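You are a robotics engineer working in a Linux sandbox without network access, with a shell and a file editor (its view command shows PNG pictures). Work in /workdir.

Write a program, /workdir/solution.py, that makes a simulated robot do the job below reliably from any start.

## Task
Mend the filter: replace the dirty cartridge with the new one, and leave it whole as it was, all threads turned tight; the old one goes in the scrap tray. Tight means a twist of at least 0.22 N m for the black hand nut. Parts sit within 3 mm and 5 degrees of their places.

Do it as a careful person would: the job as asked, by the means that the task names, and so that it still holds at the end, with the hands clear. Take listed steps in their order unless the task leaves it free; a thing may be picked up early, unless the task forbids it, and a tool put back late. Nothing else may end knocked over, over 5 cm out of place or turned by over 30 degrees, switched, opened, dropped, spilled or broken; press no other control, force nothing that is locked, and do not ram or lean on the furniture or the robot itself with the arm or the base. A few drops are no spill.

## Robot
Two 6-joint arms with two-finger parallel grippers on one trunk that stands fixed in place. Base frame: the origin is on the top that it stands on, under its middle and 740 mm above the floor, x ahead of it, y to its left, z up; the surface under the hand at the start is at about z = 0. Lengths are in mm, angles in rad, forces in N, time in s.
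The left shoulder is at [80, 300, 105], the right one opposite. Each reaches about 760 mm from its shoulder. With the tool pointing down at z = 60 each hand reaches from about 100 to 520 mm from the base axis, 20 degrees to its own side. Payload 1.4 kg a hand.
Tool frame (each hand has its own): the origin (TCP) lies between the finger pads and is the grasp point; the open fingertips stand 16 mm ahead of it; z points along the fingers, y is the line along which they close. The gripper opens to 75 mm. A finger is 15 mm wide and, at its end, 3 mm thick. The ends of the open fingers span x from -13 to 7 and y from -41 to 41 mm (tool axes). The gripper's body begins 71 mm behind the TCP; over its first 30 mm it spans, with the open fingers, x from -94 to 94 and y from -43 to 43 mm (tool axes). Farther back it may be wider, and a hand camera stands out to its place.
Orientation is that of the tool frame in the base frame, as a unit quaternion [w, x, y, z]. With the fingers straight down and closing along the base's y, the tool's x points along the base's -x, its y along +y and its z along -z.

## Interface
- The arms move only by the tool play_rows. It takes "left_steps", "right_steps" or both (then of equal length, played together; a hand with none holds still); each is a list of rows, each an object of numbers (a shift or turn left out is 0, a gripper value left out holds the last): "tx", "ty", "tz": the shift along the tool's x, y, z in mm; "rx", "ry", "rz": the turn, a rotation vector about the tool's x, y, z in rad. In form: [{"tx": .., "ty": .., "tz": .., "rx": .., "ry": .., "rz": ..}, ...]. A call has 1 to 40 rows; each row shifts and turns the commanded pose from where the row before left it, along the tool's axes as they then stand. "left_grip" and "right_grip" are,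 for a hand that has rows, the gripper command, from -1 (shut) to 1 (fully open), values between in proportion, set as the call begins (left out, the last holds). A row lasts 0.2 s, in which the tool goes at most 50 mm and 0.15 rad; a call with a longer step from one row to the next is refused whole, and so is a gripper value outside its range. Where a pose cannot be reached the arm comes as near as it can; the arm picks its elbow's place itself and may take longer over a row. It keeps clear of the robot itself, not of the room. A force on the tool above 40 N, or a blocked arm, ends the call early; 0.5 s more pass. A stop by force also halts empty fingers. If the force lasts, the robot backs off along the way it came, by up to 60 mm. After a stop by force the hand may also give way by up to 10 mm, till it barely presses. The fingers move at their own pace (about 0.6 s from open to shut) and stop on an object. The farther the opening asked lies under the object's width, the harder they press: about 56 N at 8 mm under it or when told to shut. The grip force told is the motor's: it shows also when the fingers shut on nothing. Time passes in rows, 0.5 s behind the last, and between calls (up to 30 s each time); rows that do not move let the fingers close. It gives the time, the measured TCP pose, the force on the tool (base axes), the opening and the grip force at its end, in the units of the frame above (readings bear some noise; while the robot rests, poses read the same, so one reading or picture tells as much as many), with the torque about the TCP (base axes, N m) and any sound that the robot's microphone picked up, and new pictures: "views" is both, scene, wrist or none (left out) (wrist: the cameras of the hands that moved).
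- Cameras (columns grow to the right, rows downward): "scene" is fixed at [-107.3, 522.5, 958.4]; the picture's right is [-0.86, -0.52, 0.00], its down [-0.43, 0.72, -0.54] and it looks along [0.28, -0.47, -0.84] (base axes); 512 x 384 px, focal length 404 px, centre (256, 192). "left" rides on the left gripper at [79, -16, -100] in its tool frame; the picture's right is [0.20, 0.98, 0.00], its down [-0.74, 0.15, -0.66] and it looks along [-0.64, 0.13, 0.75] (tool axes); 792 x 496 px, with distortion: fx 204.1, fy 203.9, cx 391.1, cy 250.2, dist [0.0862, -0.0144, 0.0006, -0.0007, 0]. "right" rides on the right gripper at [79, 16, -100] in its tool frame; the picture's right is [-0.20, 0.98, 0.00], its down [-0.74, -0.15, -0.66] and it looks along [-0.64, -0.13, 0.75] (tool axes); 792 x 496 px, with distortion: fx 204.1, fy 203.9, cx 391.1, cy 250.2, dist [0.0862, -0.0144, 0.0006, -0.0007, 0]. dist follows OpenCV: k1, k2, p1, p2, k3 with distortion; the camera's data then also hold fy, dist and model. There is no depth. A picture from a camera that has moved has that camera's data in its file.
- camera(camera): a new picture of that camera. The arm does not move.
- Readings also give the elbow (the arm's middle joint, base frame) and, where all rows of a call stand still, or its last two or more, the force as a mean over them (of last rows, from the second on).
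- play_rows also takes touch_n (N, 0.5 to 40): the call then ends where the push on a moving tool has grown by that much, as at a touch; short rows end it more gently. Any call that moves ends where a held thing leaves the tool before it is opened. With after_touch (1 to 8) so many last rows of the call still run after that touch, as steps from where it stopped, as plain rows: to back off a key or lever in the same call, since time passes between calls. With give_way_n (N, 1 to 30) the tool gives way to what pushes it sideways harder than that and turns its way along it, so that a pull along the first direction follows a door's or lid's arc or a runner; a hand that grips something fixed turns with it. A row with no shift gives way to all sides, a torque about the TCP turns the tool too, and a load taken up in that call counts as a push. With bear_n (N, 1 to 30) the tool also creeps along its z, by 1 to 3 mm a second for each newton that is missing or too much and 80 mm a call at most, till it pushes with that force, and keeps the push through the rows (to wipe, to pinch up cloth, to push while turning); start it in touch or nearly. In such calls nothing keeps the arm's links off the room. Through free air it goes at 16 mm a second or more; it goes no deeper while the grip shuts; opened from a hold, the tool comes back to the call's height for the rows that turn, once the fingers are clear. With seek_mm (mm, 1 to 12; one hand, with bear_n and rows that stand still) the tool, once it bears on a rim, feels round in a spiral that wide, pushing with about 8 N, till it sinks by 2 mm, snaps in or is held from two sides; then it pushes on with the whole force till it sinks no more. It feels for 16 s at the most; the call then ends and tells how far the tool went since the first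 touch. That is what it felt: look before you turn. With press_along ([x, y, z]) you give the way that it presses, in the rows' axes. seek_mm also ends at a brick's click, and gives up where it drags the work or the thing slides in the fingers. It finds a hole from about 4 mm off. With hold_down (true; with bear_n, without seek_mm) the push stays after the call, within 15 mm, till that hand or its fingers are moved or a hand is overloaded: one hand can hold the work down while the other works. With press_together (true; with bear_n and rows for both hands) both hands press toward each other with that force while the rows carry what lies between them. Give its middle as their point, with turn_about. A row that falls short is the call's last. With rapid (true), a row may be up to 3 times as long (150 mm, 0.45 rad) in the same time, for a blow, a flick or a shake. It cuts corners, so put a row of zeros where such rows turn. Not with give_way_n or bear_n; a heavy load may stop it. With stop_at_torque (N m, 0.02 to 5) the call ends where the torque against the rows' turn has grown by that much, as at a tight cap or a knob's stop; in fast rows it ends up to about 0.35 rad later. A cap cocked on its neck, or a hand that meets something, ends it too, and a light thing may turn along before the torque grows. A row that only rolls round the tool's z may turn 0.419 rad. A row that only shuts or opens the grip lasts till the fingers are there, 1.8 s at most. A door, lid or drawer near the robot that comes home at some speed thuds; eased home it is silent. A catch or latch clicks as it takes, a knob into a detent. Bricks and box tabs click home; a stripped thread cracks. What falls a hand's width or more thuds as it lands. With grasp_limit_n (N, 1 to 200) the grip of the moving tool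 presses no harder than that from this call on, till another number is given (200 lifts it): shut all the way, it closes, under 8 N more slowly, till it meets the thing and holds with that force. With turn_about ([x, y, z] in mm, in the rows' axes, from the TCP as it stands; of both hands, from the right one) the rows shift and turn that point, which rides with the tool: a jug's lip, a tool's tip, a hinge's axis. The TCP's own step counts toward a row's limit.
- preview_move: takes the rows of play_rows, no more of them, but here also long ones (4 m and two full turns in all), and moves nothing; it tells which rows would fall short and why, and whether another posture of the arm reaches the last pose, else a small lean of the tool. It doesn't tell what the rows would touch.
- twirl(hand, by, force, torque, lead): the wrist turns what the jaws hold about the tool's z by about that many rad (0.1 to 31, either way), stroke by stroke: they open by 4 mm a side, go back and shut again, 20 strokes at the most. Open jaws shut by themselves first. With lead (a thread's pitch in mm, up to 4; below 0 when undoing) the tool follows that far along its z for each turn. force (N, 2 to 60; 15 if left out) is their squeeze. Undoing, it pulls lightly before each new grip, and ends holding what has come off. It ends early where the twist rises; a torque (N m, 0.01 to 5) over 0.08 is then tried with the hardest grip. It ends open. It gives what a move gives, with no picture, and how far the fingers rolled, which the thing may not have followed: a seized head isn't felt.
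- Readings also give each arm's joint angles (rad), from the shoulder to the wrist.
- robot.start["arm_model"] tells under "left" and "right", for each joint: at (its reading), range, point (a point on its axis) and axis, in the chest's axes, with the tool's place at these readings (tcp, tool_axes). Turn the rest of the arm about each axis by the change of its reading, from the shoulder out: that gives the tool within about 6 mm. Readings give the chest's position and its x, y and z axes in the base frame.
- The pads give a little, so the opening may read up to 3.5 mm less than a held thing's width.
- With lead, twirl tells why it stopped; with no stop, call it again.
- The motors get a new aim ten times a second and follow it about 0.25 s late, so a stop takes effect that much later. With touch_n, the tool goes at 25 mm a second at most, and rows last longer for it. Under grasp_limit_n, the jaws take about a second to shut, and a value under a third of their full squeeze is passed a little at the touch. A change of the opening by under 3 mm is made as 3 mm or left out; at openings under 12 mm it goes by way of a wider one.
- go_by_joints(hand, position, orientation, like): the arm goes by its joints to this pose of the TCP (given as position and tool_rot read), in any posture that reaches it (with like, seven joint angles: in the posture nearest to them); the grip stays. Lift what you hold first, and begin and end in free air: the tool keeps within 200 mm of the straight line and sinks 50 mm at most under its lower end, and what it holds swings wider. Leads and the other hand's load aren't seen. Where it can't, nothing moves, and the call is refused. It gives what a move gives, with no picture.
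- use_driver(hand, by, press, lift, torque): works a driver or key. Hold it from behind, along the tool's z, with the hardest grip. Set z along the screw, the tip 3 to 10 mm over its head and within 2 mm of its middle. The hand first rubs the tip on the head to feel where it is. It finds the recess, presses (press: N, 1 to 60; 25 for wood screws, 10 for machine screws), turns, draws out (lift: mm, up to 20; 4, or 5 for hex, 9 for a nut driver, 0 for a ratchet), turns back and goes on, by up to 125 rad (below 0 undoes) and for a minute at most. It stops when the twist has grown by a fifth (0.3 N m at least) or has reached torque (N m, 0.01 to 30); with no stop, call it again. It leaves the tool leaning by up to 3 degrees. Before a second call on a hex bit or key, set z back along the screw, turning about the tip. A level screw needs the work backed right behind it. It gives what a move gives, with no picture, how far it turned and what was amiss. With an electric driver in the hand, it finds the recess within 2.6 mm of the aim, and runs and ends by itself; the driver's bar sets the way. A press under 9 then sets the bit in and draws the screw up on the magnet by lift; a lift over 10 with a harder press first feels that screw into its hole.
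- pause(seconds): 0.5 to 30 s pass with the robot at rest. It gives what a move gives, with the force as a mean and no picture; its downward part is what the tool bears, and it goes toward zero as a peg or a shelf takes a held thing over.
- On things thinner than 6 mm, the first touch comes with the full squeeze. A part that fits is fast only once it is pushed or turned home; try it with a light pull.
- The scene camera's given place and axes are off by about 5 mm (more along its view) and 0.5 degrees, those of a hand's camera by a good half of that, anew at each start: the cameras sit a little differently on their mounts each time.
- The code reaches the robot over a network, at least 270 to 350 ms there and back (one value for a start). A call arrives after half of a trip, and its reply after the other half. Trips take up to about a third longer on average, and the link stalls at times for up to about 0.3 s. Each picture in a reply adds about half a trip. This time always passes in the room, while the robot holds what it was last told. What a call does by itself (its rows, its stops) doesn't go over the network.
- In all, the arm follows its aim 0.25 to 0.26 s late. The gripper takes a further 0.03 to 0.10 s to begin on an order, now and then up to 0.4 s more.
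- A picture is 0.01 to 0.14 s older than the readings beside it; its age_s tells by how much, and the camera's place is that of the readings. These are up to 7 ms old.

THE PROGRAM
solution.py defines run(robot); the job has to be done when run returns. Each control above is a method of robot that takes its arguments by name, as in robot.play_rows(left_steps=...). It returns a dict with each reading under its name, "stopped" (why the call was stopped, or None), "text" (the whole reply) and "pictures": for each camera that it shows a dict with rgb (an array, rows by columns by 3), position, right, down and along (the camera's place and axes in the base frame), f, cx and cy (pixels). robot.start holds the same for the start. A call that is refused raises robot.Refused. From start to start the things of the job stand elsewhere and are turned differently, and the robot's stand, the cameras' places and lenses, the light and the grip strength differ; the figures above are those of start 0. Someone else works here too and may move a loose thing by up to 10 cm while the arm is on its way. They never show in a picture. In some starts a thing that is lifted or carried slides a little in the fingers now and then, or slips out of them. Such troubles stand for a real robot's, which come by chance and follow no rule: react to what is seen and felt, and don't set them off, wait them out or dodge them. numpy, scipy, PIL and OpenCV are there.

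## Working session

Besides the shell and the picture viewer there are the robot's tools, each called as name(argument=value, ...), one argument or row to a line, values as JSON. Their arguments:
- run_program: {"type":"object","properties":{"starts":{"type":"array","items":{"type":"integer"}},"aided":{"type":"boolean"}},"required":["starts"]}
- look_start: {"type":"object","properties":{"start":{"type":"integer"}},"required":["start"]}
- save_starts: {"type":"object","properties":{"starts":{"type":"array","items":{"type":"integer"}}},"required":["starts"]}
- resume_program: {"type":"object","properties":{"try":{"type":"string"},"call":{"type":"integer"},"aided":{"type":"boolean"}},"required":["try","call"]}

Start 0 reads:
time: 0.0
left_position: [399.1, 297.5, 122.6]
left_tool_rot: [0.003, -0.002, 1.0, -0.002]
left_contact_force: [-0.1, -0.2, -0.2]
left_moment: [-0.01, 0.01, -0.03]
left_gripper_width: 74.9
left_grip_force: 0.0
left_joint angles: [0.005, 0.429, 0.0, 1.311, 1.396, 1.567, 0.009]
left_elbow: [190.0, 299.0, 345.1]
right_position: [308.5, -297.3, 130.2]
right_tool_rot: [0.003, 0.002, 1.0, 0.003]
right_contact_force: [-0.1, -0.1, -0.3]
right_moment: [0.03, -0.02, 0.02]
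right_gripper_width: 74.9
right_grip_force: 0.0
right_joint angles: [0.005, 0.072, 0.0, 1.73, 1.335, 1.566, 0.009]
right_elbow: [99.2, -300.0, 368.1]
chest position: [-0.0, -0.0, 105.0]
chest axes: [[1.0, 0.0, 0.0], [0.0, 1.0, 0.0], [0.0, 0.0, 1.0]]
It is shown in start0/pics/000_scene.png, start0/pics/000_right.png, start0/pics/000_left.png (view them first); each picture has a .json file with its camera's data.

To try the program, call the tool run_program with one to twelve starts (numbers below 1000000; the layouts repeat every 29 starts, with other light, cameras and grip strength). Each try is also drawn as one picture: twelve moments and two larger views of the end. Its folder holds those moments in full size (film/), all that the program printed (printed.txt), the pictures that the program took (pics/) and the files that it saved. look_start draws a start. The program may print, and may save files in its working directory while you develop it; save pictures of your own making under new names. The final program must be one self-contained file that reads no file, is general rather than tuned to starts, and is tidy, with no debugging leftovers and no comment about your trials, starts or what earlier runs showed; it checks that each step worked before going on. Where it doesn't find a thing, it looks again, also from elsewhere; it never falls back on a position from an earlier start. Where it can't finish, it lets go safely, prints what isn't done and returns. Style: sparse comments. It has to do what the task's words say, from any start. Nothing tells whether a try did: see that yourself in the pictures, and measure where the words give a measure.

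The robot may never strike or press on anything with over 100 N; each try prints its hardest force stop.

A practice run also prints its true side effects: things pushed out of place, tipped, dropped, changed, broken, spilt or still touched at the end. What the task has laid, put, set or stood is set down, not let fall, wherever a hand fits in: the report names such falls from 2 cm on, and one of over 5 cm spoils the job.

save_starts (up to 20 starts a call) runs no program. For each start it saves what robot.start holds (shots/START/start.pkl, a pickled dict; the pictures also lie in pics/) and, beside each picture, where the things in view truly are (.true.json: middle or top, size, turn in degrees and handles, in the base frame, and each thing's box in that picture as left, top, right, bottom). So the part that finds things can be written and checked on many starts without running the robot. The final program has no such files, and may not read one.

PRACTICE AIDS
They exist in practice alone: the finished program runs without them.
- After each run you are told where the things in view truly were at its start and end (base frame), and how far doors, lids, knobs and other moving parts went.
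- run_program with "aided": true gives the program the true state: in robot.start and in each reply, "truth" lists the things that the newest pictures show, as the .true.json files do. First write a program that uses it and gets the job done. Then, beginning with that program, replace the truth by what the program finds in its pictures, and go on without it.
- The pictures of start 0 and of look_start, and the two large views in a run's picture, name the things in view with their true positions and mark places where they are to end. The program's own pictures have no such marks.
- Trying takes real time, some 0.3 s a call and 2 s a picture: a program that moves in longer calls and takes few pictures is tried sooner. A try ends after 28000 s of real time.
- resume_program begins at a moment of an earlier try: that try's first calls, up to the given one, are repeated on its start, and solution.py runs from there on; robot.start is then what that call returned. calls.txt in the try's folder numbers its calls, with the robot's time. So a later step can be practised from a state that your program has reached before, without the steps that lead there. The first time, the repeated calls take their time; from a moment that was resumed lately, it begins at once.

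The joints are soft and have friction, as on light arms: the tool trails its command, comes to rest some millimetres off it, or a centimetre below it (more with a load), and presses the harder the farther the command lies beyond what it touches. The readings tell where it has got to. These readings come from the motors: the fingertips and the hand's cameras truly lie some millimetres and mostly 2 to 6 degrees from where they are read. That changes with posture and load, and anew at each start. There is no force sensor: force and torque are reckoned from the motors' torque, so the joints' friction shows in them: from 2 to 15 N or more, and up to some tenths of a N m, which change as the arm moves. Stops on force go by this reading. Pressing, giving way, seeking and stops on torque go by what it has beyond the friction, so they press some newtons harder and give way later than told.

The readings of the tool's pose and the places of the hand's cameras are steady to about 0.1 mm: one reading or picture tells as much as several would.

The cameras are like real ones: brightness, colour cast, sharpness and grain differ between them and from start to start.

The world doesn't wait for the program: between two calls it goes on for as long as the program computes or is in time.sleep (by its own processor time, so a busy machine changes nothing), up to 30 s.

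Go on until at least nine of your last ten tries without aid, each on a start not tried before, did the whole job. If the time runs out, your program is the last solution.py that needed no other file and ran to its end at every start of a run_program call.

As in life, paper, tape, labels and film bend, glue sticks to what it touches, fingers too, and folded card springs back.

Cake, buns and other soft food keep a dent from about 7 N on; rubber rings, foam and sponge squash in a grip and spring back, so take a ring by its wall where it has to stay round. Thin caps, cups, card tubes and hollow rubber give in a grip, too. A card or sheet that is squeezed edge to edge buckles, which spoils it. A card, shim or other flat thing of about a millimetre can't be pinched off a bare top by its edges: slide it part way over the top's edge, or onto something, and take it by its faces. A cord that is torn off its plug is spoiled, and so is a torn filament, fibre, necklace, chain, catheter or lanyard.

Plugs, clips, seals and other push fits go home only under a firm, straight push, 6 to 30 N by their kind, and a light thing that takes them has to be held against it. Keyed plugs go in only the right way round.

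```bash
cd /workdir; ls -laR . | head -50; cat start0/pics/*.json; nproc; free -g; python3 -V
```

```text
.:
total 16
drwxr-xr-x  4 agent agent 4096 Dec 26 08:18 .
drwxr-xr-x 22 root  root  4096 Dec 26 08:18 ..
drwxr-xr-x  2 agent agent 4096 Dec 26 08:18 pics
drwxr-xr-x  3 agent agent 4096 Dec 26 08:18 start0

./pics:
total 8
drwxr-xr-x 2 agent agent 4096 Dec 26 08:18 .
drwxr-xr-x 4 agent agent 4096 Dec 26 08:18 ..

./start0:
total 12
drwxr-xr-x 3 agent agent 4096 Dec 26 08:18 .
drwxr-xr-x 4 agent agent 4096 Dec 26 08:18 ..
drwxr-xr-x 2 agent agent 4096 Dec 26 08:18 pics

./start0/pics:
total 1264
drwxr-xr-x 2 agent agent   4096 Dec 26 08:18 .
drwxr-xr-x 3 agent agent   4096 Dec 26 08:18 ..
-rw-r--r-- 1 agent agent    275 Jan  1  1970 000_left.json
-rw-r--r-- 1 agent agent 485122 Jan  1  1970 000_left.png
-rw-r--r-- 1 agent agent    276 Jan  1  1970 000_right.json
-rw-r--r-- 1 agent agent 479056 Jan  1  1970 000_right.png
-rw-r--r-- 1 agent agent    195 Jan  1  1970 000_scene.json
-rw-r--r-- 1 agent agent 307027 Jan  1  1970 000_scene.png
{"position": [319.5, 280.4, 222.4], "right": [-0.2074, 0.9783, -0.0039], "down": [0.7333, 0.1582, 0.6613], "along": [0.6475, 0.1343, -0.7501], "f": 204.1, "cx": 391.1, "cy": 250.2, "fy": 203.9, "dist": [0.0862, -0.0144, 0.0006, -0.0007, 0], "model": "radial", "age_s": 0.119}{"position": [230.1, -281.8, 230.5], "right": [0.2045, 0.9788, 0.0077], "down": [0.7334, -0.1585, 0.6611], "along": [0.6484, -0.1295, -0.7502], "f": 204.1, "cx": 391.1, "cy": 250.2, "fy": 203.9, "dist": [0.0862, -0.0144, 0.0006, -0.0007, 0], "model": "radial", "age_s": 0.104}{"position": [-107.3, 522.5, 958.4], "right": [-0.8555, -0.5178, 0.0], "down": [-0.4342, 0.7175, -0.5447], "along": [0.282, -0.466, -0.8386], "f": 403.5, "cx": 256.0, "cy": 192.0, "age_s": 0.122}2
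               total        used        free      shared  buff/cache   available
Mem:               3           0           3           0           0           3
Swap:              0           0           0
Python 3.13.15
```

View /workdir/start0/pics/000_scene.png

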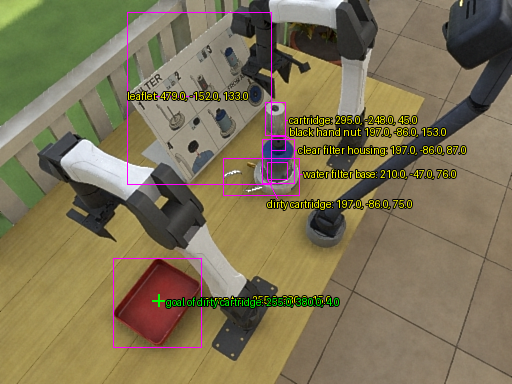

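View /workdir/start0/pics/000_right.png

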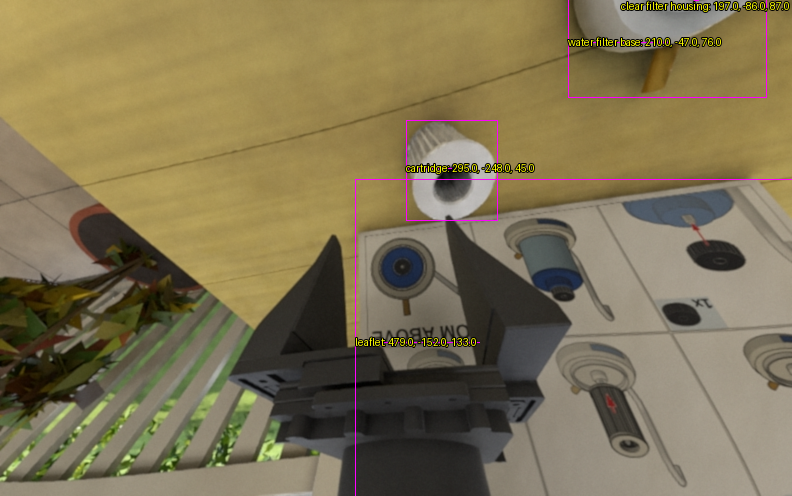

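View /workdir/start0/pics/000_left.png

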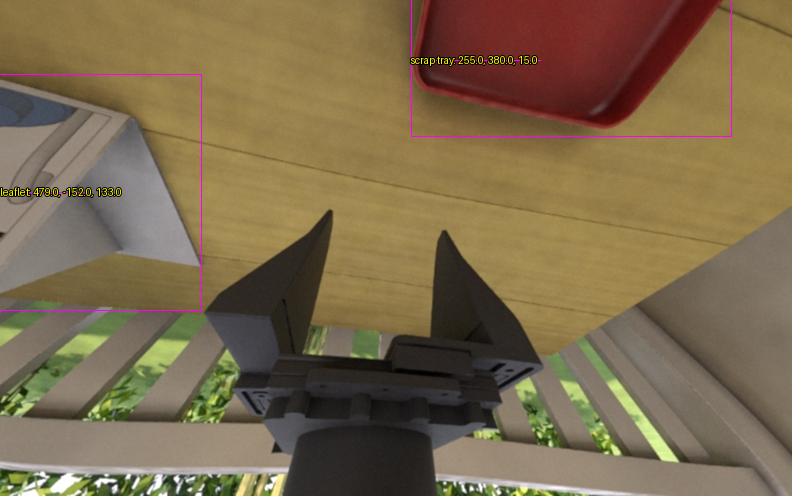

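save_starts(
  starts=[0,1,2,3,4,5,6,7,8,9,10,11,12,13,14,15,16,17,18,19],
)

```text
shots/0: start.pkl, pics/000_scene.true.json, pics/000_right.true.json, pics/000_left.true.json
shots/1: start.pkl, pics/000_scene.true.json, pics/000_right.true.json, pics/000_left.true.json
shots/2: start.pkl, pics/000_scene.true.json, pics/000_right.true.json, pics/000_left.true.json
shots/3: start.pkl, pics/000_scene.true.json, pics/000_right.true.json, pics/000_left.true.json
shots/4: start.pkl, pics/000_scene.true.json, pics/000_right.true.json, pics/000_left.true.json
shots/5: start.pkl, pics/000_scene.true.json, pics/000_right.true.json, pics/000_left.true.json
shots/6: start.pkl, pics/000_scene.true.json, pics/000_right.true.json, pics/000_left.true.json
shots/7: start.pkl, pics/000_scene.true.json, pics/000_right.true.json, pics/000_left.true.json
shots/8: start.pkl, pics/000_scene.true.json, pics/000_right.true.json, pics/000_left.true.json
shots/9: start.pkl, pics/000_scene.true.json, pics/000_right.true.json, pics/000_left.true.json
shots/10: start.pkl, pics/000_scene.true.json, pics/000_right.true.json, pics/000_left.true.json
shots/11: start.pkl, pics/000_scene.true.json, pics/000_right.true.json, pics/000_left.true.json
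shots/12: start.pkl, pics/000_scene.true.json, pics/000_right.true.json, pics/000_left.true.json
shots/13: start.pkl, pics/000_scene.true.json, pics/000_right.true.json, pics/000_left.true.json
shots/14: start.pkl, pics/000_scene.true.json, pics/000_right.true.json, pics/000_left.true.json
shots/15: start.pkl, pics/000_scene.true.json, pics/000_right.true.json, pics/000_left.true.json
shots/16: start.pkl, pics/000_scene.true.json, pics/000_right.true.json, pics/000_left.true.json
shots/17: start.pkl, pics/000_scene.true.json, pics/000_right.true.json, pics/000_left.true.json
shots/18: start.pkl, pics/000_scene.true.json, pics/000_right.true.json, pics/000_left.true.json
shots/19: start.pkl, pics/000_scene.true.json, pics/000_right.true.json, pics/000_left.true.json
```

save_starts(
  starts=[20,21,22,23,24,25,26,27,28,29,30,31,32,33,34,35,36,37,38,39],
)

```text
shots/20: start.pkl, pics/000_scene.true.json, pics/000_right.true.json, pics/000_left.true.json
shots/21: start.pkl, pics/000_scene.true.json, pics/000_right.true.json, pics/000_left.true.json
shots/22: start.pkl, pics/000_scene.true.json, pics/000_right.true.json, pics/000_left.true.json
shots/23: start.pkl, pics/000_scene.true.json, pics/000_right.true.json, pics/000_left.true.json
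shots/24: start.pkl, pics/000_scene.true.json, pics/000_right.true.json, pics/000_left.true.json
shots/25: start.pkl, pics/000_scene.true.json, pics/000_right.true.json, pics/000_left.true.json
shots/26: start.pkl, pics/000_scene.true.json, pics/000_right.true.json, pics/000_left.true.json
shots/27: start.pkl, pics/000_scene.true.json, pics/000_right.true.json, pics/000_left.true.json
shots/28: start.pkl, pics/000_scene.true.json, pics/000_right.true.json, pics/000_left.true.json
shots/29: start.pkl, pics/000_scene.true.json, pics/000_right.true.json, pics/000_left.true.json
shots/30: start.pkl, pics/000_scene.true.json, pics/000_right.true.json, pics/000_left.true.json
shots/31: start.pkl, pics/000_scene.true.json, pics/000_right.true.json, pics/000_left.true.json
shots/32: start.pkl, pics/000_scene.true.json, pics/000_right.true.json, pics/000_left.true.json
shots/33: start.pkl, pics/000_scene.true.json, pics/000_right.true.json, pics/000_left.true.json
shots/34: start.pkl, pics/000_scene.true.json, pics/000_right.true.json, pics/000_left.true.json
shots/35: start.pkl, pics/000_scene.true.json, pics/000_right.true.json, pics/000_left.true.json
shots/36: start.pkl, pics/000_scene.true.json, pics/000_right.true.json, pics/000_left.true.json
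shots/37: start.pkl, pics/000_scene.true.json, pics/000_right.true.json, pics/000_left.true.json
shots/38: start.pkl, pics/000_scene.true.json, pics/000_right.true.json, pics/000_left.true.json
shots/39: start.pkl, pics/000_scene.true.json, pics/000_right.true.json, pics/000_left.true.json
```

```bash
cd /workdir; ls -R shots/0; cat shots/0/pics/000_scene.true.json; echo; python3 -c "
import pickle
s=pickle.load(open('shots/0/start.pkl','rb'))
for k,v in s.items():
    if k=='pictures':
        for c,p in v.items(): print(c,{a:(b if a!='rgb' else b.shape) for a,b in p.items()})
    else: print(k,repr(v))
"; pip list 2>/dev/null
```

```text
shots/0:
pics
start.pkl

shots/0/pics:
000_left.json
000_left.png
000_left.true.json
000_right.json
000_right.png
000_right.true.json
000_scene.json
000_scene.png
000_scene.true.json
{"time_s": 0.0, "things": [{"name": "water filter base", "centre": [210.0, -47.0, 76.0], "size": [202.0, 163.0, 152.0], "yaw": -84.0, "tilt": 0, "foot_top_z": [0.0, 152.0], "box": [223, 158, 299, 195]}, {"name": "cartridge", "centre": [295.0, -248.0, 45.0], "size": [57.0, 57.0, 90.0], "yaw": -16.0, "tilt": 0, "foot_top_z": [0.0, 90.0], "box": [265, 102, 285, 135]}, {"name": "clear filter housing", "centre": [197.0, -86.0, 87.0], "size": [84.0, 84.0, 114.0], "yaw": -84.0, "tilt": 0, "foot_top_z": [30.0, 144.0], "box": [262, 139, 294, 183]}, {"name": "black hand nut", "centre": [197.0, -86.0, 153.0], "size": [36.0, 36.0, 17.0], "yaw": -84.0, "tilt": 0, "foot_top_z": [144.0, 161.0], "box": [271, 136, 285, 150]}, {"name": "dirty cartridge", "centre": [197.0, -86.0, 75.0], "size": [57.0, 57.0, 90.0], "yaw": -84.0, "tilt": 0, "foot_top_z": [30.0, 120.0], "box": [267, 162, 287, 179]}, {"name": "scrap", "top": [255.0, 380.0, 4.0], "size": [164.0, 134.0], "yaw":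 -90.0}, {"name": "scrap tray", "centre": [255.0, 380.0, 15.0], "size": [170.0, 140.0, 30.0], "yaw": -90.0, "tilt": 0, "foot_top_z": [0.0, 30.0], "box": [113, 258, 201, 347]}, {"name": "leaflet", "centre": [479.0, -152.0, 133.0], "size": [420.0, 193.0, 265.0], "yaw": -94.0, "tilt": 0, "foot_top_z": [0.0, 265.0], "box": [127, 12, 271, 184]}]}
stopped None
text 'time: 0.0\nleft_position: [399.1, 297.5, 122.6]\nleft_tool_rot: [0.003, -0.002, 1.0, -0.002]\nleft_contact_force: [-0.1, -0.2, -0.2]\nleft_moment: [-0.01, 0.01, -0.03]\nleft_gripper_width: 74.9\nleft_grip_force: 0.0\nleft_joint angles: [0.005, 0.429, 0.0, 1.311, 1.396, 1.567, 0.009]\nleft_elbow: [190.0, 299.0, 345.1]\nright_position: [308.5, -297.3, 130.2]\nright_tool_rot: [0.003, 0.002, 1.0, 0.003]\nright_contact_force: [-0.1, -0.1, -0.3]\nright_moment: [0.03, -0.02, 0.02]\nright_gripper_width: 74.9\nright_grip_force: 0.0\nright_joint angles: [0.005, 0.072, 0.0, 1.73, 1.335, 1.566, 0.009]\nright_elbow: [99.2, -300.0, 368.1]\nchest position: [-0.0, -0.0, 105.0]\nchest axes: [[1.0, 0.0, 0.0], [0.0, 1.0, 0.0], [0.0, 0.0, 1.0]]'
time 0.0
left_position [399.1, 297.5, 122.6]
left_tool_rot [0.003, -0.002, 1.0, -0.002]
left_contact_force [-0.1, -0.2, -0.2]
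left_moment [-0.01, 0.01, -0.03]
left_gripper_width 74.9
left_grip_force 0.0
left_joint angles [0.005, 0.429, 0.0, 1.311, 1.396, 1.567, 0.009]
left_elbow [190.0, 299.0, 345.1]
right_position [308.5, -297.3, 130.2]
right_tool_rot [0.003, 0.002, 1.0, 0.003]
right_contact_force [-0.1, -0.1, -0.3]
right_moment [0.03, -0.02, 0.02]
right_gripper_width 74.9
right_grip_force 0.0
right_joint angles [0.005, 0.072, 0.0, 1.73, 1.335, 1.566, 0.009]
right_elbow [99.2, -300.0, 368.1]
chest position [-0.0, -0.0, 105.0]
chest axes [[1.0, 0.0, 0.0], [0.0, 1.0, 0.0], [0.0, 0.0, 1.0]]
scene {'position': array([-107.3,  522.5,  958.4]), 'right': array([-0.8555, -0.5178,  0.    ]), 'down': array([-0.4342,  0.7175, -0.5447]), 'along': array([ 0.282 , -0.466 , -0.8386]), 'f': 403.5, 'cx': 256.0, 'cy': 192.0, 'age_s': 0.122, 'rgb': (384, 512, 3)}
right {'position': array([ 230.1, -281.8,  230.5]), 'right': array([0.2045, 0.9788, 0.0077]), 'down': array([ 0.7334, -0.1585,  0.6611]), 'along': array([ 0.6484, -0.1295, -0.7502]), 'f': 204.1, 'cx': 391.1, 'cy': 250.2, 'fy': 203.9, 'dist': array([ 0.0862, -0.0144,  0.0006, -0.0007,  0.    ]), 'model': 'radial', 'age_s': 0.104, 'rgb': (496, 792, 3)}
left {'position': array([319.5, 280.4, 222.4]), 'right': array([-0.2074,  0.9783, -0.0039]), 'down': array([0.7333, 0.1582, 0.6613]), 'along': array([ 0.6475,  0.1343, -0.7501]), 'f': 204.1, 'cx': 391.1, 'cy': 250.2, 'fy': 203.9, 'dist': array([ 0.0862, -0.0144,  0.0006, -0.0007,  0.    ]), 'model': 'radial', 'age_s': 0.119, 'rgb': (496, 792, 3)}
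arm_model {'left': {'at': [0.00471, 0.42953, 0.0, 1.31004, 1.39679, 1.56696, 0.0082], 'range': [[-2.58309, 3.01942], [-1.53589, 2.05949], [0.0, 0.0], [0.03491, 3.05433], [-1.53589, 1.53589], [0.03491, 3.10669], [-2.05949, 2.05949]], 'point': [[60.0, 300.0, -40.9], [80.0, 299.9, 0.0], [80.0, 299.9, 0.0], [189.9, 299.4, 240.1], [441.5, 298.2, 258.1], [481.4, 298.0, 184.3], [442.1, 298.1, 148.8]], 'axis': [[0.0, 0.0, -1.0], [0.0046, 1.0, 0.0], [0.0, 0.0, 0.0], [0.0046, 1.0, 0.0], [0.0046, 1.0, 0.0], [1.0, -0.0046, 0.0053], [-0.0053, 0.0039, 1.0]], 'slides': [False, False, False, False, False, False, False], 'tcp': [398.8, 297.4, 17.5], 'tool_axes': [[-1.0, -0.0036, -0.0053], [-0.0036, 1.0, -0.004], [0.0053, -0.0039, -1.0]]}, 'right': {'at': [0.00576, 0.07138, 0.0, 1.72962, 1.33465, 1.56573, 0.00855], 'range': [[-2.58309, 3.01942], [-1.53589, 2.05949], [0.0, 0.0], [0.03491, 3.05433], [-1.53589, 1.53589], [0.03491, 3.10669], [-2.05949, 2.05949]], 'point': [[60.0, -300.0, -40.9], [80.0, -299.9, 0.0], [80.0, -299.9, 0.0], [98.8, -299.8, 263.4], [351.1, -298.3, 265.8], [391.0, -298.1, 192.1], [351.7, -298.1, 156.5]], 'axis': [[0.0, 0.0, 1.0], [-0.0058, 1.0, 0.0], [0.0, 0.0, 0.0], [-0.0058, 1.0, 0.0], [-0.0058, 1.0, 0.0], [-1.0, -0.0058, -0.0059], [0.0058, 0.0051, -1.0]], 'slides': [False, False, False, False, False, False, False], 'tcp': [308.5, -297.3, 25.3], 'tool_axes': [[-1.0, 0.0028, -0.0058], [0.0028, 1.0, 0.0052], [0.0058, 0.0051, -1.0]]}}
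```

```bash
cd /workdir; python3 -c "
import json,pickle,numpy as np
for i in range(40):
    t=json.load(open(f'shots/{i}/pics/000_scene.true.json'))['things']
    s=pickle.load(open(f'shots/{i}/start.pkl','rb'))
    d={x['name']:x for x in t}
    def f(n):
        x=d.get(n)
        if not x: return '--'
        return str([int(v) for v in x.get('centre')])+str([int(v) for v in x['size']])+' %d'%x['yaw']
    print(i,'base',f('water filter base'),'| cart',f('cartridge'),'| hous',f('clear filter housing'),'| nut',f('black hand nut'),'\n    tray',f('scrap tray'),'| leaf',f('leaflet'),'| dirty',f('dirty cartridge'), [n for n in d if n not in ('water filter base','cartridge','clear filter housing','black hand nut','scrap tray','leaflet','dirty cartridge','scrap')])
    print('    ',s['left_position'],s['right_position'],s['pictures']['scene']['position'],s['pictures']['scene']['f'],s['chest position'])
"
python3 -c "
from PIL import Image
for k in range(0,40,12):
    W=Image.new('RGB',(512*4,384*3))
    for j in range(12):
        if k+j<40: W.paste(Image.open(f'/workdir/shots/{k+j}/pics/000_scene.png'),((j%4)*512,(j//4)*384))
    W.save(f'/tmp/m{k}.png')
"
```

```text
0 base [210, -47, 76][202, 163, 152] -84 | cart [295, -248, 45][57, 57, 90] -16 | hous [197, -86, 87][84, 84, 114] -84 | nut [197, -86, 153][36, 36, 17] -84 
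    tray [255, 380, 15][170, 140, 30] -90 | leaf [479, -152, 133][420, 193, 265] -94 | dirty [197, -86, 75][57, 57, 90] -84 []
     [399.1, 297.5, 122.6] [308.5, -297.3, 130.2] [-107.3  522.5  958.4] 403.5 [-0.0, -0.0, 105.0]
1 base [243, -83, 76][202, 163, 152] -123 | cart [189, -374, 45][57, 57, 90] -55 | hous [208, -105, 87][84, 84, 114] -123 | nut [208, -105, 153][36, 36, 17] -123 
    tray [255, 230, 15][170, 140, 30] -90 | leaf [542, -201, 133][420, 193, 265] -80 | dirty [208, -105, 75][57, 57, 90] -123 []
     [397.1, 297.1, 133.5] [396.7, -298.1, 131.3] [ 240.  -922.3  455.4] 443.0 [0.0, 0.1, 105.2]
2 base [174, 33, 76][202, 163, 152] -97 | cart [193, -189, 45][57, 57, 90] -170 | hous [152, -1, 87][84, 84, 114] -97 | nut [152, -1, 153][36, 36, 17] -97 
    tray [255, 430, 15][170, 140, 30] -90 | leaf [561, 61, 133][420, 193, 265] -103 | dirty -- []
     [398.3, 297.6, 129.3] [398.9, -298.1, 130.9] [  30.4  284.1 1089.5] 346.4 [0.0, 0.2, 105.1]
3 base [233, -69, 76][202, 163, 152] -93 | cart [294, -233, 45][57, 57, 90] 136 | hous [214, -105, 87][84, 84, 114] -93 | nut [214, -105, 153][36, 36, 17] -93 
    tray [255, 230, 15][170, 140, 30] -90 | leaf [540, -188, 133][420, 193, 265] -80 | dirty [214, -105, 75][57, 57, 90] -93 []
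     [397.3, 297.1, 131.9] [399.0, -297.3, 131.2] [-327.2  358.7  825.3] 527.5 [0.1, 0.0, 104.7]
4 base [189, 47, 76][202, 163, 152] -47 | cart [150, -221, 45][57, 57, 90] -99 | hous [202, 8, 87][84, 84, 114] -47 | nut [202, 8, 153][36, 36, 17] -47 
    tray [205, 380, 15][170, 140, 30] -90 | leaf [489, 56, 133][420, 193, 265] -107 | dirty [202, 8, 75][57, 57, 90] -47 []
     [399.1, 297.0, 124.0] [398.9, -297.2, 131.1] [ -85.5  158.7 1073.2] 517.6 [-0.1, 0.1, 104.9]
5 base [179, 30, 76][202, 163, 152] -73 | cart [244, -187, 45][57, 57, 90] 80 | hous [173, -10, 87][84, 84, 114] -73 | nut [173, -10, 153][36, 36, 17] -73 
    tray [255, 430, 15][170, 140, 30] -90 | leaf [492, -24, 133][420, 193, 265] -91 | dirty [173, -10, 75][57, 57, 90] -73 []
     [398.0, 297.7, 131.9] [398.8, -297.6, 130.9] [-140.1  328.  1064.2] 469.4 [-0.0, -0.3, 105.0]
6 base [186, -23, 76][202, 163, 152] -60 | cart [180, -222, 45][57, 57, 90] 13 | hous [190, -63, 87][84, 84, 114] -60 | nut [190, -63, 153][36, 36, 17] -60 
    tray [205, 380, 15][170, 140, 30] -90 | leaf [513, 40, 133][420, 193, 265] -75 | dirty -- []
     [309.2, 297.3, 131.1] [398.7, -297.2, 131.3] [ -43.2 -167.1 1050.4] 420.5 [0.1, -0.3, 105.1]
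7 base [273, -30, 76][202, 163, 152] -92 | cart [254, -387, 45][57, 57, 90] -38 | hous [255, -67, 87][84, 84, 114] -92 | nut [255, -67, 153][36, 36, 17] -92 
    tray [255, 230, 15][170, 140, 30] -90 | leaf [528, -179, 133][420, 193, 265] -84 | dirty [255, -67, 75][57, 57, 90] -92 []
     [399.3, 297.7, 126.7] [397.7, -297.5, 131.1] [-214.   502.4  729.8] 431.5 [-0.0, 0.0, 105.0]
8 base [209, 34, 76][202, 163, 152] -18 | cart [277, -336, 45][57, 57, 90] -8 | hous [239, 6, 87][84, 84, 114] -18 | nut [239, 6, 153][36, 36, 17] -18 
    tray [255, 380, 15][170, 140, 30] -90 | leaf [497, 22, 133][420, 193, 265] -76 | dirty [239, 6, 75][57, 57, 90] -18 []
     [398.9, 298.5, 131.5] [397.5, -297.4, 131.1] [-138.5   76.  1075.3] 461.6 [0.3, -0.0, 105.0]
9 base [214, 30, 76][202, 163, 152] -8 | cart [172, -141, 45][57, 57, 90] 115 | hous [249, 8, 87][84, 84, 114] -8 | nut [249, 8, 153][36, 36, 17] -8 
    tray [255, 430, 15][170, 140, 30] -90 | leaf [538, 49, 133][420, 193, 265] -86 | dirty [249, 8, 75][57, 57, 90] -8 []
     [399.8, 297.2, 116.8] [398.1, -297.6, 131.1] [ -47.1  310.9 1077.5] 411.2 [0.1, -0.2, 104.7]
10 base [225, 11, 76][202, 163, 152] -74 | cart [193, -159, 45][57, 57, 90] 7 | hous [218, -29, 87][84, 84, 114] -74 | nut [218, -29, 153][36, 36, 17] -74 
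    tray [255, 330, 15][170, 140, 30] -90 | leaf [469, -30, 133][420, 193, 265] -86 | dirty [218, -29, 75][57, 57, 90] -74 []
     [398.7, 297.4, 123.3] [308.5, -297.4, 130.3] [ -43.4 -120.8 1033.9] 460.4 [0.1, 0.1, 105.0]
11 base [241, 12, 76][202, 163, 152] -104 | cart [213, -174, 45][57, 57, 90] 91 | hous [215, -19, 87][84, 84, 114] -104 | nut [215, -19, 153][36, 36, 17] -104 
    tray [255, 330, 15][170, 140, 30] -90 | leaf [518, -155, 133][420, 193, 265] -98 | dirty -- []
     [399.9, 297.2, 117.4] [398.5, -297.6, 130.8] [   9.2  -22.1 1074.1] 466.2 [-0.3, -0.1, 105.0]
12 base [231, -25, 76][202, 163, 152] -95 | cart [302, -243, 45][57, 57, 90] 20 | hous [210, -61, 87][84, 84, 114] -95 | nut [210, -61, 153][36, 36, 17] -95 
    tray [255, 230, 15][170, 140, 30] -90 | leaf [510, -111, 133][420, 193, 265] -80 | dirty -- []
     [399.3, 297.3, 121.3] [397.9, -297.8, 131.0] [ -41.8   -6.5 1039. ] 527.5 [-0.0, -0.0, 105.1]
13 base [162, 85, 76][202, 163, 152] -82 | cart [220, -186, 45][57, 57, 90] 151 | hous [150, 46, 87][84, 84, 114] -82 | nut [150, 46, 153][36, 36, 17] -82 
    tray [205, 380, 15][170, 140, 30] -90 | leaf [446, -38, 133][420, 193, 265] -84 | dirty -- []
     [399.1, 297.6, 124.3] [306.6, -297.5, 130.6] [ -91.3    1.5 1063.9] 508.2 [-0.2, -0.1, 105.1]
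14 base [239, -57, 76][202, 163, 152] -45 | cart [323, -245, 45][57, 57, 90] -174 | hous [253, -95, 87][84, 84, 114] -45 | nut [253, -95, 153][36, 36, 17] -45 
    tray [255, 430, 15][170, 140, 30] -90 | leaf [502, -51, 133][420, 193, 265] -89 | dirty [253, -95, 75][57, 57, 90] -45 []
     [397.1, 297.4, 132.9] [397.4, -297.9, 131.1] [ -49.5  252.4 1075.8] 410.7 [-0.1, -0.2, 105.1]
15 base [150, 90, 76][202, 163, 152] -96 | cart [188, -136, 45][57, 57, 90] 50 | hous [129, 54, 87][84, 84, 114] -96 | nut [129, 54, 153][36, 36, 17] -96 
    tray [255, 430, 15][170, 140, 30] -90 | leaf [516, -27, 133][420, 193, 265] -101 | dirty -- []
     [399.1, 297.2, 120.4] [386.8, -219.7, 131.2] [ -38.1  233.6 1074.1] 467.5 [0.1, -0.0, 105.1]
16 base [276, 85, 76][202, 163, 152] -96 | cart [277, -355, 45][57, 57, 90] 45 | hous [255, 49, 87][84, 84, 114] -96 | nut [255, 49, 153][36, 36, 17] -96 
    tray [255, 330, 15][170, 140, 30] -90 | leaf [535, -155, 133][420, 193, 265] -96 | dirty -- []
     [399.1, 297.4, 120.4] [398.5, -298.1, 131.2] [ -44.5  184.5 1064.2] 369.2 [-0.0, 0.1, 105.0]
17 base [199, 34, 76][202, 163, 152] -67 | cart [158, -189, 45][57, 57, 90] -172 | hous [198, -7, 87][84, 84, 114] -67 | nut [198, -7, 153][36, 36, 17] -67 
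    tray [255, 430, 15][170, 140, 30] -90 | leaf [471, 74, 133][420, 193, 265] -86 | dirty -- []
     [307.4, 297.3, 131.3] [397.2, -297.5, 131.5] [ -87.1  121.1 1114.3] 512.0 [0.0, -0.0, 105.0]
18 base [190, 46, 76][202, 163, 152] -45 | cart [277, -203, 45][57, 57, 90] 179 | hous [204, 7, 87][84, 84, 114] -45 | nut [204, 7, 153][36, 36, 17] -45 
    tray [255, 430, 15][170, 140, 30] -90 | leaf [465, -88, 133][420, 193, 265] -98 | dirty [204, 7, 75][57, 57, 90] -45 []
     [398.9, 297.2, 128.9] [306.9, -298.1, 130.7] [ -58.5  342.9 1059.8] 396.8 [0.2, -0.0, 105.1]
19 base [207, 83, 76][202, 163, 152] -100 | cart [206, -434, 45][57, 57, 90] 72 | hous [183, 49, 87][84, 84, 114] -100 | nut [183, 49, 153][36, 36, 17] -100 
    tray [255, 330, 15][170, 140, 30] -90 | leaf [488, -24, 133][420, 193, 265] -73 | dirty -- []
     [397.9, 297.2, 132.0] [399.0, -297.8, 131.1] [-101.1  -67.  1134.8] 446.6 [-0.1, 0.1, 105.0]
20 base [164, 119, 76][202, 163, 152] -86 | cart [260, -244, 45][57, 57, 90] -172 | hous [149, 81, 87][84, 84, 114] -86 | nut [149, 81, 153][36, 36, 17] -86 
    tray [205, 380, 15][170, 140, 30] -90 | leaf [394, 33, 133][420, 193, 265] -93 | dirty -- []
     [307.4, 297.2, 131.4] [398.0, -297.5, 131.1] [-122.7  247.  1070.4] 405.7 [-0.1, 0.1, 104.9]
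21 base [207, 50, 76][202, 163, 152] -130 | cart [138, -184, 45][57, 57, 90] 99 | hous [170, 32, 87][84, 84, 114] -130 | nut [170, 32, 153][36, 36, 17] -130 
    tray [255, 330, 15][170, 140, 30] -90 | leaf [526, -91, 133][420, 193, 265] -74 | dirty -- []
     [397.0, 297.6, 132.7] [398.5, -297.8, 130.7] [ -90.7  -27.  1082.8] 495.2 [0.0, -0.0, 104.9]
22 base [175, 104, 76][202, 163, 152] -91 | cart [151, -158, 45][57, 57, 90] -165 | hous [157, 67, 87][84, 84, 114] -91 | nut [157, 67, 153][36, 36, 17] -91 
    tray [255, 430, 15][170, 140, 30] -90 | leaf [575, 97, 133][420, 193, 265] -101 | dirty -- []
     [398.7, 297.2, 134.2] [397.1, -297.9, 132.1] [ -50.8   -8.3 1079.4] 401.7 [0.1, -0.2, 105.0]
23 base [196, -9, 76][202, 163, 152] -50 | cart [232, -329, 45][57, 57, 90] 120 | hous [206, -49, 87][84, 84, 114] -50 | nut [206, -49, 153][36, 36, 17] -50 
    tray [205, 230, 15][170, 140, 30] -90 | leaf [445, -108, 133][420, 193, 265] -87 | dirty [206, -49, 75][57, 57, 90] -50 []
     [397.2, 297.8, 132.3] [307.1, -297.4, 130.7] [-100.9   12.3 1022.1] 491.6 [0.1, -0.1, 105.0]
24 base [192, -23, 76][202, 163, 152] -143 | cart [293, -228, 45][57, 57, 90] 64 | hous [152, -32, 87][84, 84, 114] -143 | nut [152, -32, 153][36, 36, 17] -143 
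    tray [255, 330, 15][170, 140, 30] -90 | leaf [503, -38, 133][420, 193, 265] -82 | dirty [152, -32, 75][57, 57, 90] -143 []
     [398.4, 297.2, 128.5] [399.4, -297.5, 130.9] [-138.  -101.5 1031.1] 527.5 [-0.1, -0.0, 105.1]
25 base [186, 113, 76][202, 163, 152] -73 | cart [231, -141, 45][57, 57, 90] -107 | hous [180, 72, 87][84, 84, 114] -73 | nut [180, 72, 153][36, 36, 17] -73 
    tray [205, 380, 15][170, 140, 30] -90 | leaf [455, -44, 133][420, 193, 265] -103 | dirty [180, 72, 75][57, 57, 90] -73 []
     [399.3, 297.2, 124.1] [307.0, -297.3, 130.6] [ -56.9  331.4 1037.2] 393.2 [0.0, -0.1, 105.0]
26 base [193, 30, 76][202, 163, 152] -84 | cart [238, -153, 45][57, 57, 90] 117 | hous [179, -8, 87][84, 84, 114] -84 | nut [179, -8, 153][36, 36, 17] -84 
    tray [255, 430, 15][170, 140, 30] -90 | leaf [512, 75, 133][420, 193, 265] -71 | dirty -- []
     [306.0, 297.4, 143.5] [397.5, -297.3, 131.3] [  48.  -191.9 1058.6] 369.1 [0.1, 0.1, 105.0]
27 base [234, 64, 76][202, 163, 152] -127 | cart [292, -128, 45][57, 57, 90] 14 | hous [198, 44, 87][84, 84, 114] -127 | nut [198, 44, 153][36, 36, 17] -127 
    tray [255, 430, 15][170, 140, 30] -90 | leaf [552, 25, 133][420, 193, 265] -75 | dirty -- []
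     [398.7, 297.4, 132.0] [398.7, -297.1, 131.2] [-185.2   93.4 1405.9] 527.5 [0.2, -0.0, 104.8]
28 base [258, 1, 76][202, 163, 152] -130 | cart [239, -187, 45][57, 57, 90] -27 | hous [221, -17, 87][84, 84, 114] -130 | nut [221, -17, 153][36, 36, 17] -130 
    tray [255, 380, 15][170, 140, 30] -90 | leaf [540, 1, 133][420, 193, 265] -78 | dirty -- []
     [398.9, 297.6, 120.7] [399.6, -297.1, 130.7] [ -51.9 -104.4 1037.8] 470.5 [-0.0, 0.1, 104.9]
29 base [210, -47, 76][202, 163, 152] -84 | cart [295, -248, 45][57, 57, 90] -16 | hous [197, -86, 87][84, 84, 114] -84 | nut [197, -86, 153][36, 36, 17] -84 
    tray [255, 380, 15][170, 140, 30] -90 | leaf [479, -152, 133][420, 193, 265] -94 | dirty [197, -86, 75][57, 57, 90] -84 []
     [399.0, 297.2, 122.4] [307.9, -297.3, 130.5] [ -81.3  334.8 1049.8] 401.8 [0.0, 0.1, 105.0]
30 base [243, -83, 76][202, 163, 152] -123 | cart [189, -374, 45][57, 57, 90] -55 | hous [208, -105, 87][84, 84, 114] -123 | nut [208, -105, 153][36, 36, 17] -123 
    tray [255, 230, 15][170, 140, 30] -90 | leaf [542, -201, 133][420, 193, 265] -80 | dirty -- []
     [397.5, 297.2, 133.5] [396.7, -298.2, 131.4] [-125.4 -320.1 1395.1] 527.5 [0.0, 0.0, 104.9]
31 base [174, 33, 76][202, 163, 152] -97 | cart [193, -189, 45][57, 57, 90] -170 | hous [152, -1, 87][84, 84, 114] -97 | nut [152, -1, 153][36, 36, 17] -97 
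    tray [255, 430, 15][170, 140, 30] -90 | leaf [561, 61, 133][420, 193, 265] -103 | dirty -- []
     [398.2, 297.5, 129.2] [398.8, -297.9, 130.8] [ -46.1 -148.9 1050.2] 461.5 [0.2, 0.1, 105.0]
32 base [233, -69, 76][202, 163, 152] -93 | cart [294, -233, 45][57, 57, 90] 136 | hous [214, -105, 87][84, 84, 114] -93 | nut [214, -105, 153][36, 36, 17] -93 
    tray [255, 230, 15][170, 140, 30] -90 | leaf [540, -188, 133][420, 193, 265] -80 | dirty [214, -105, 75][57, 57, 90] -93 []
     [397.1, 297.3, 131.9] [399.1, -297.4, 131.1] [ -85.2  -83.  1062.4] 527.5 [0.0, -0.1, 105.1]
33 base [189, 47, 76][202, 163, 152] -47 | cart [150, -221, 45][57, 57, 90] -99 | hous [202, 8, 87][84, 84, 114] -47 | nut [202, 8, 153][36, 36, 17] -47 
    tray [205, 380, 15][170, 140, 30] -90 | leaf [489, 56, 133][420, 193, 265] -107 | dirty -- []
     [399.3, 296.7, 124.1] [399.0, -297.3, 131.1] [ -42.   183.3 1082.8] 371.4 [-0.2, -0.1, 105.1]
34 base [179, 30, 76][202, 163, 152] -73 | cart [244, -187, 45][57, 57, 90] 80 | hous [173, -10, 87][84, 84, 114] -73 | nut [173, -10, 153][36, 36, 17] -73 
    tray [255, 430, 15][170, 140, 30] -90 | leaf [492, -24, 133][420, 193, 265] -91 | dirty -- []
     [397.6, 298.0, 132.1] [398.5, -297.3, 130.9] [ -44.7  150.1 1118.7] 527.5 [-0.0, -0.1, 105.0]
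35 base [186, -23, 76][202, 163, 152] -60 | cart [180, -222, 45][57, 57, 90] 13 | hous [190, -63, 87][84, 84, 114] -60 | nut [190, -63, 153][36, 36, 17] -60 
    tray [205, 380, 15][170, 140, 30] -90 | leaf [513, 40, 133][420, 193, 265] -75 | dirty -- []
     [308.9, 297.4, 131.3] [398.9, -297.0, 131.1] [   8.7 -149.4 1068.7] 416.6 [0.0, -0.2, 105.1]
36 base [273, -30, 76][202, 163, 152] -92 | cart [254, -387, 45][57, 57, 90] -38 | hous [255, -67, 87][84, 84, 114] -92 | nut [255, -67, 153][36, 36, 17] -92 
    tray [255, 230, 15][170, 140, 30] -90 | leaf [528, -179, 133][420, 193, 265] -84 | dirty [255, -67, 75][57, 57, 90] -92 []
     [399.2, 297.7, 126.8] [397.7, -297.5, 131.1] [ -698.5 -1571.3  1391.9] 527.5 [-0.0, -0.1, 105.2]
37 base [209, 34, 76][202, 163, 152] -18 | cart [277, -336, 45][57, 57, 90] -8 | hous [239, 6, 87][84, 84, 114] -18 | nut [239, 6, 153][36, 36, 17] -18 
    tray [255, 380, 15][170, 140, 30] -90 | leaf [497, 22, 133][420, 193, 265] -76 | dirty [239, 6, 75][57, 57, 90] -18 []
     [398.3, 298.6, 131.5] [398.0, -297.4, 131.4] [ -93.7  182.1 1080.7] 463.4 [-0.2, 0.1, 104.8]
38 base [214, 30, 76][202, 163, 152] -8 | cart [172, -141, 45][57, 57, 90] 115 | hous [249, 8, 87][84, 84, 114] -8 | nut [249, 8, 153][36, 36, 17] -8 
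    tray [255, 430, 15][170, 140, 30] -90 | leaf [538, 49, 133][420, 193, 265] -86 | dirty [249, 8, 75][57, 57, 90] -8 []
     [400.1, 297.1, 116.7] [398.3, -297.5, 131.2] [-348.7 -560.5 1147.9] 527.5 [0.1, -0.2, 105.0]
39 base [225, 11, 76][202, 163, 152] -74 | cart [193, -159, 45][57, 57, 90] 7 | hous [218, -29, 87][84, 84, 114] -74 | nut [218, -29, 153][36, 36, 17] -74 
    tray [255, 330, 15][170, 140, 30] -90 | leaf [469, -30, 133][420, 193, 265] -86 | dirty [218, -29, 75][57, 57, 90] -74 []
     [399.1, 297.1, 123.5] [308.6, -297.4, 130.5] [-126.3  -28.4 1022.7] 527.5 [0.1, 0.1, 105.1]
```

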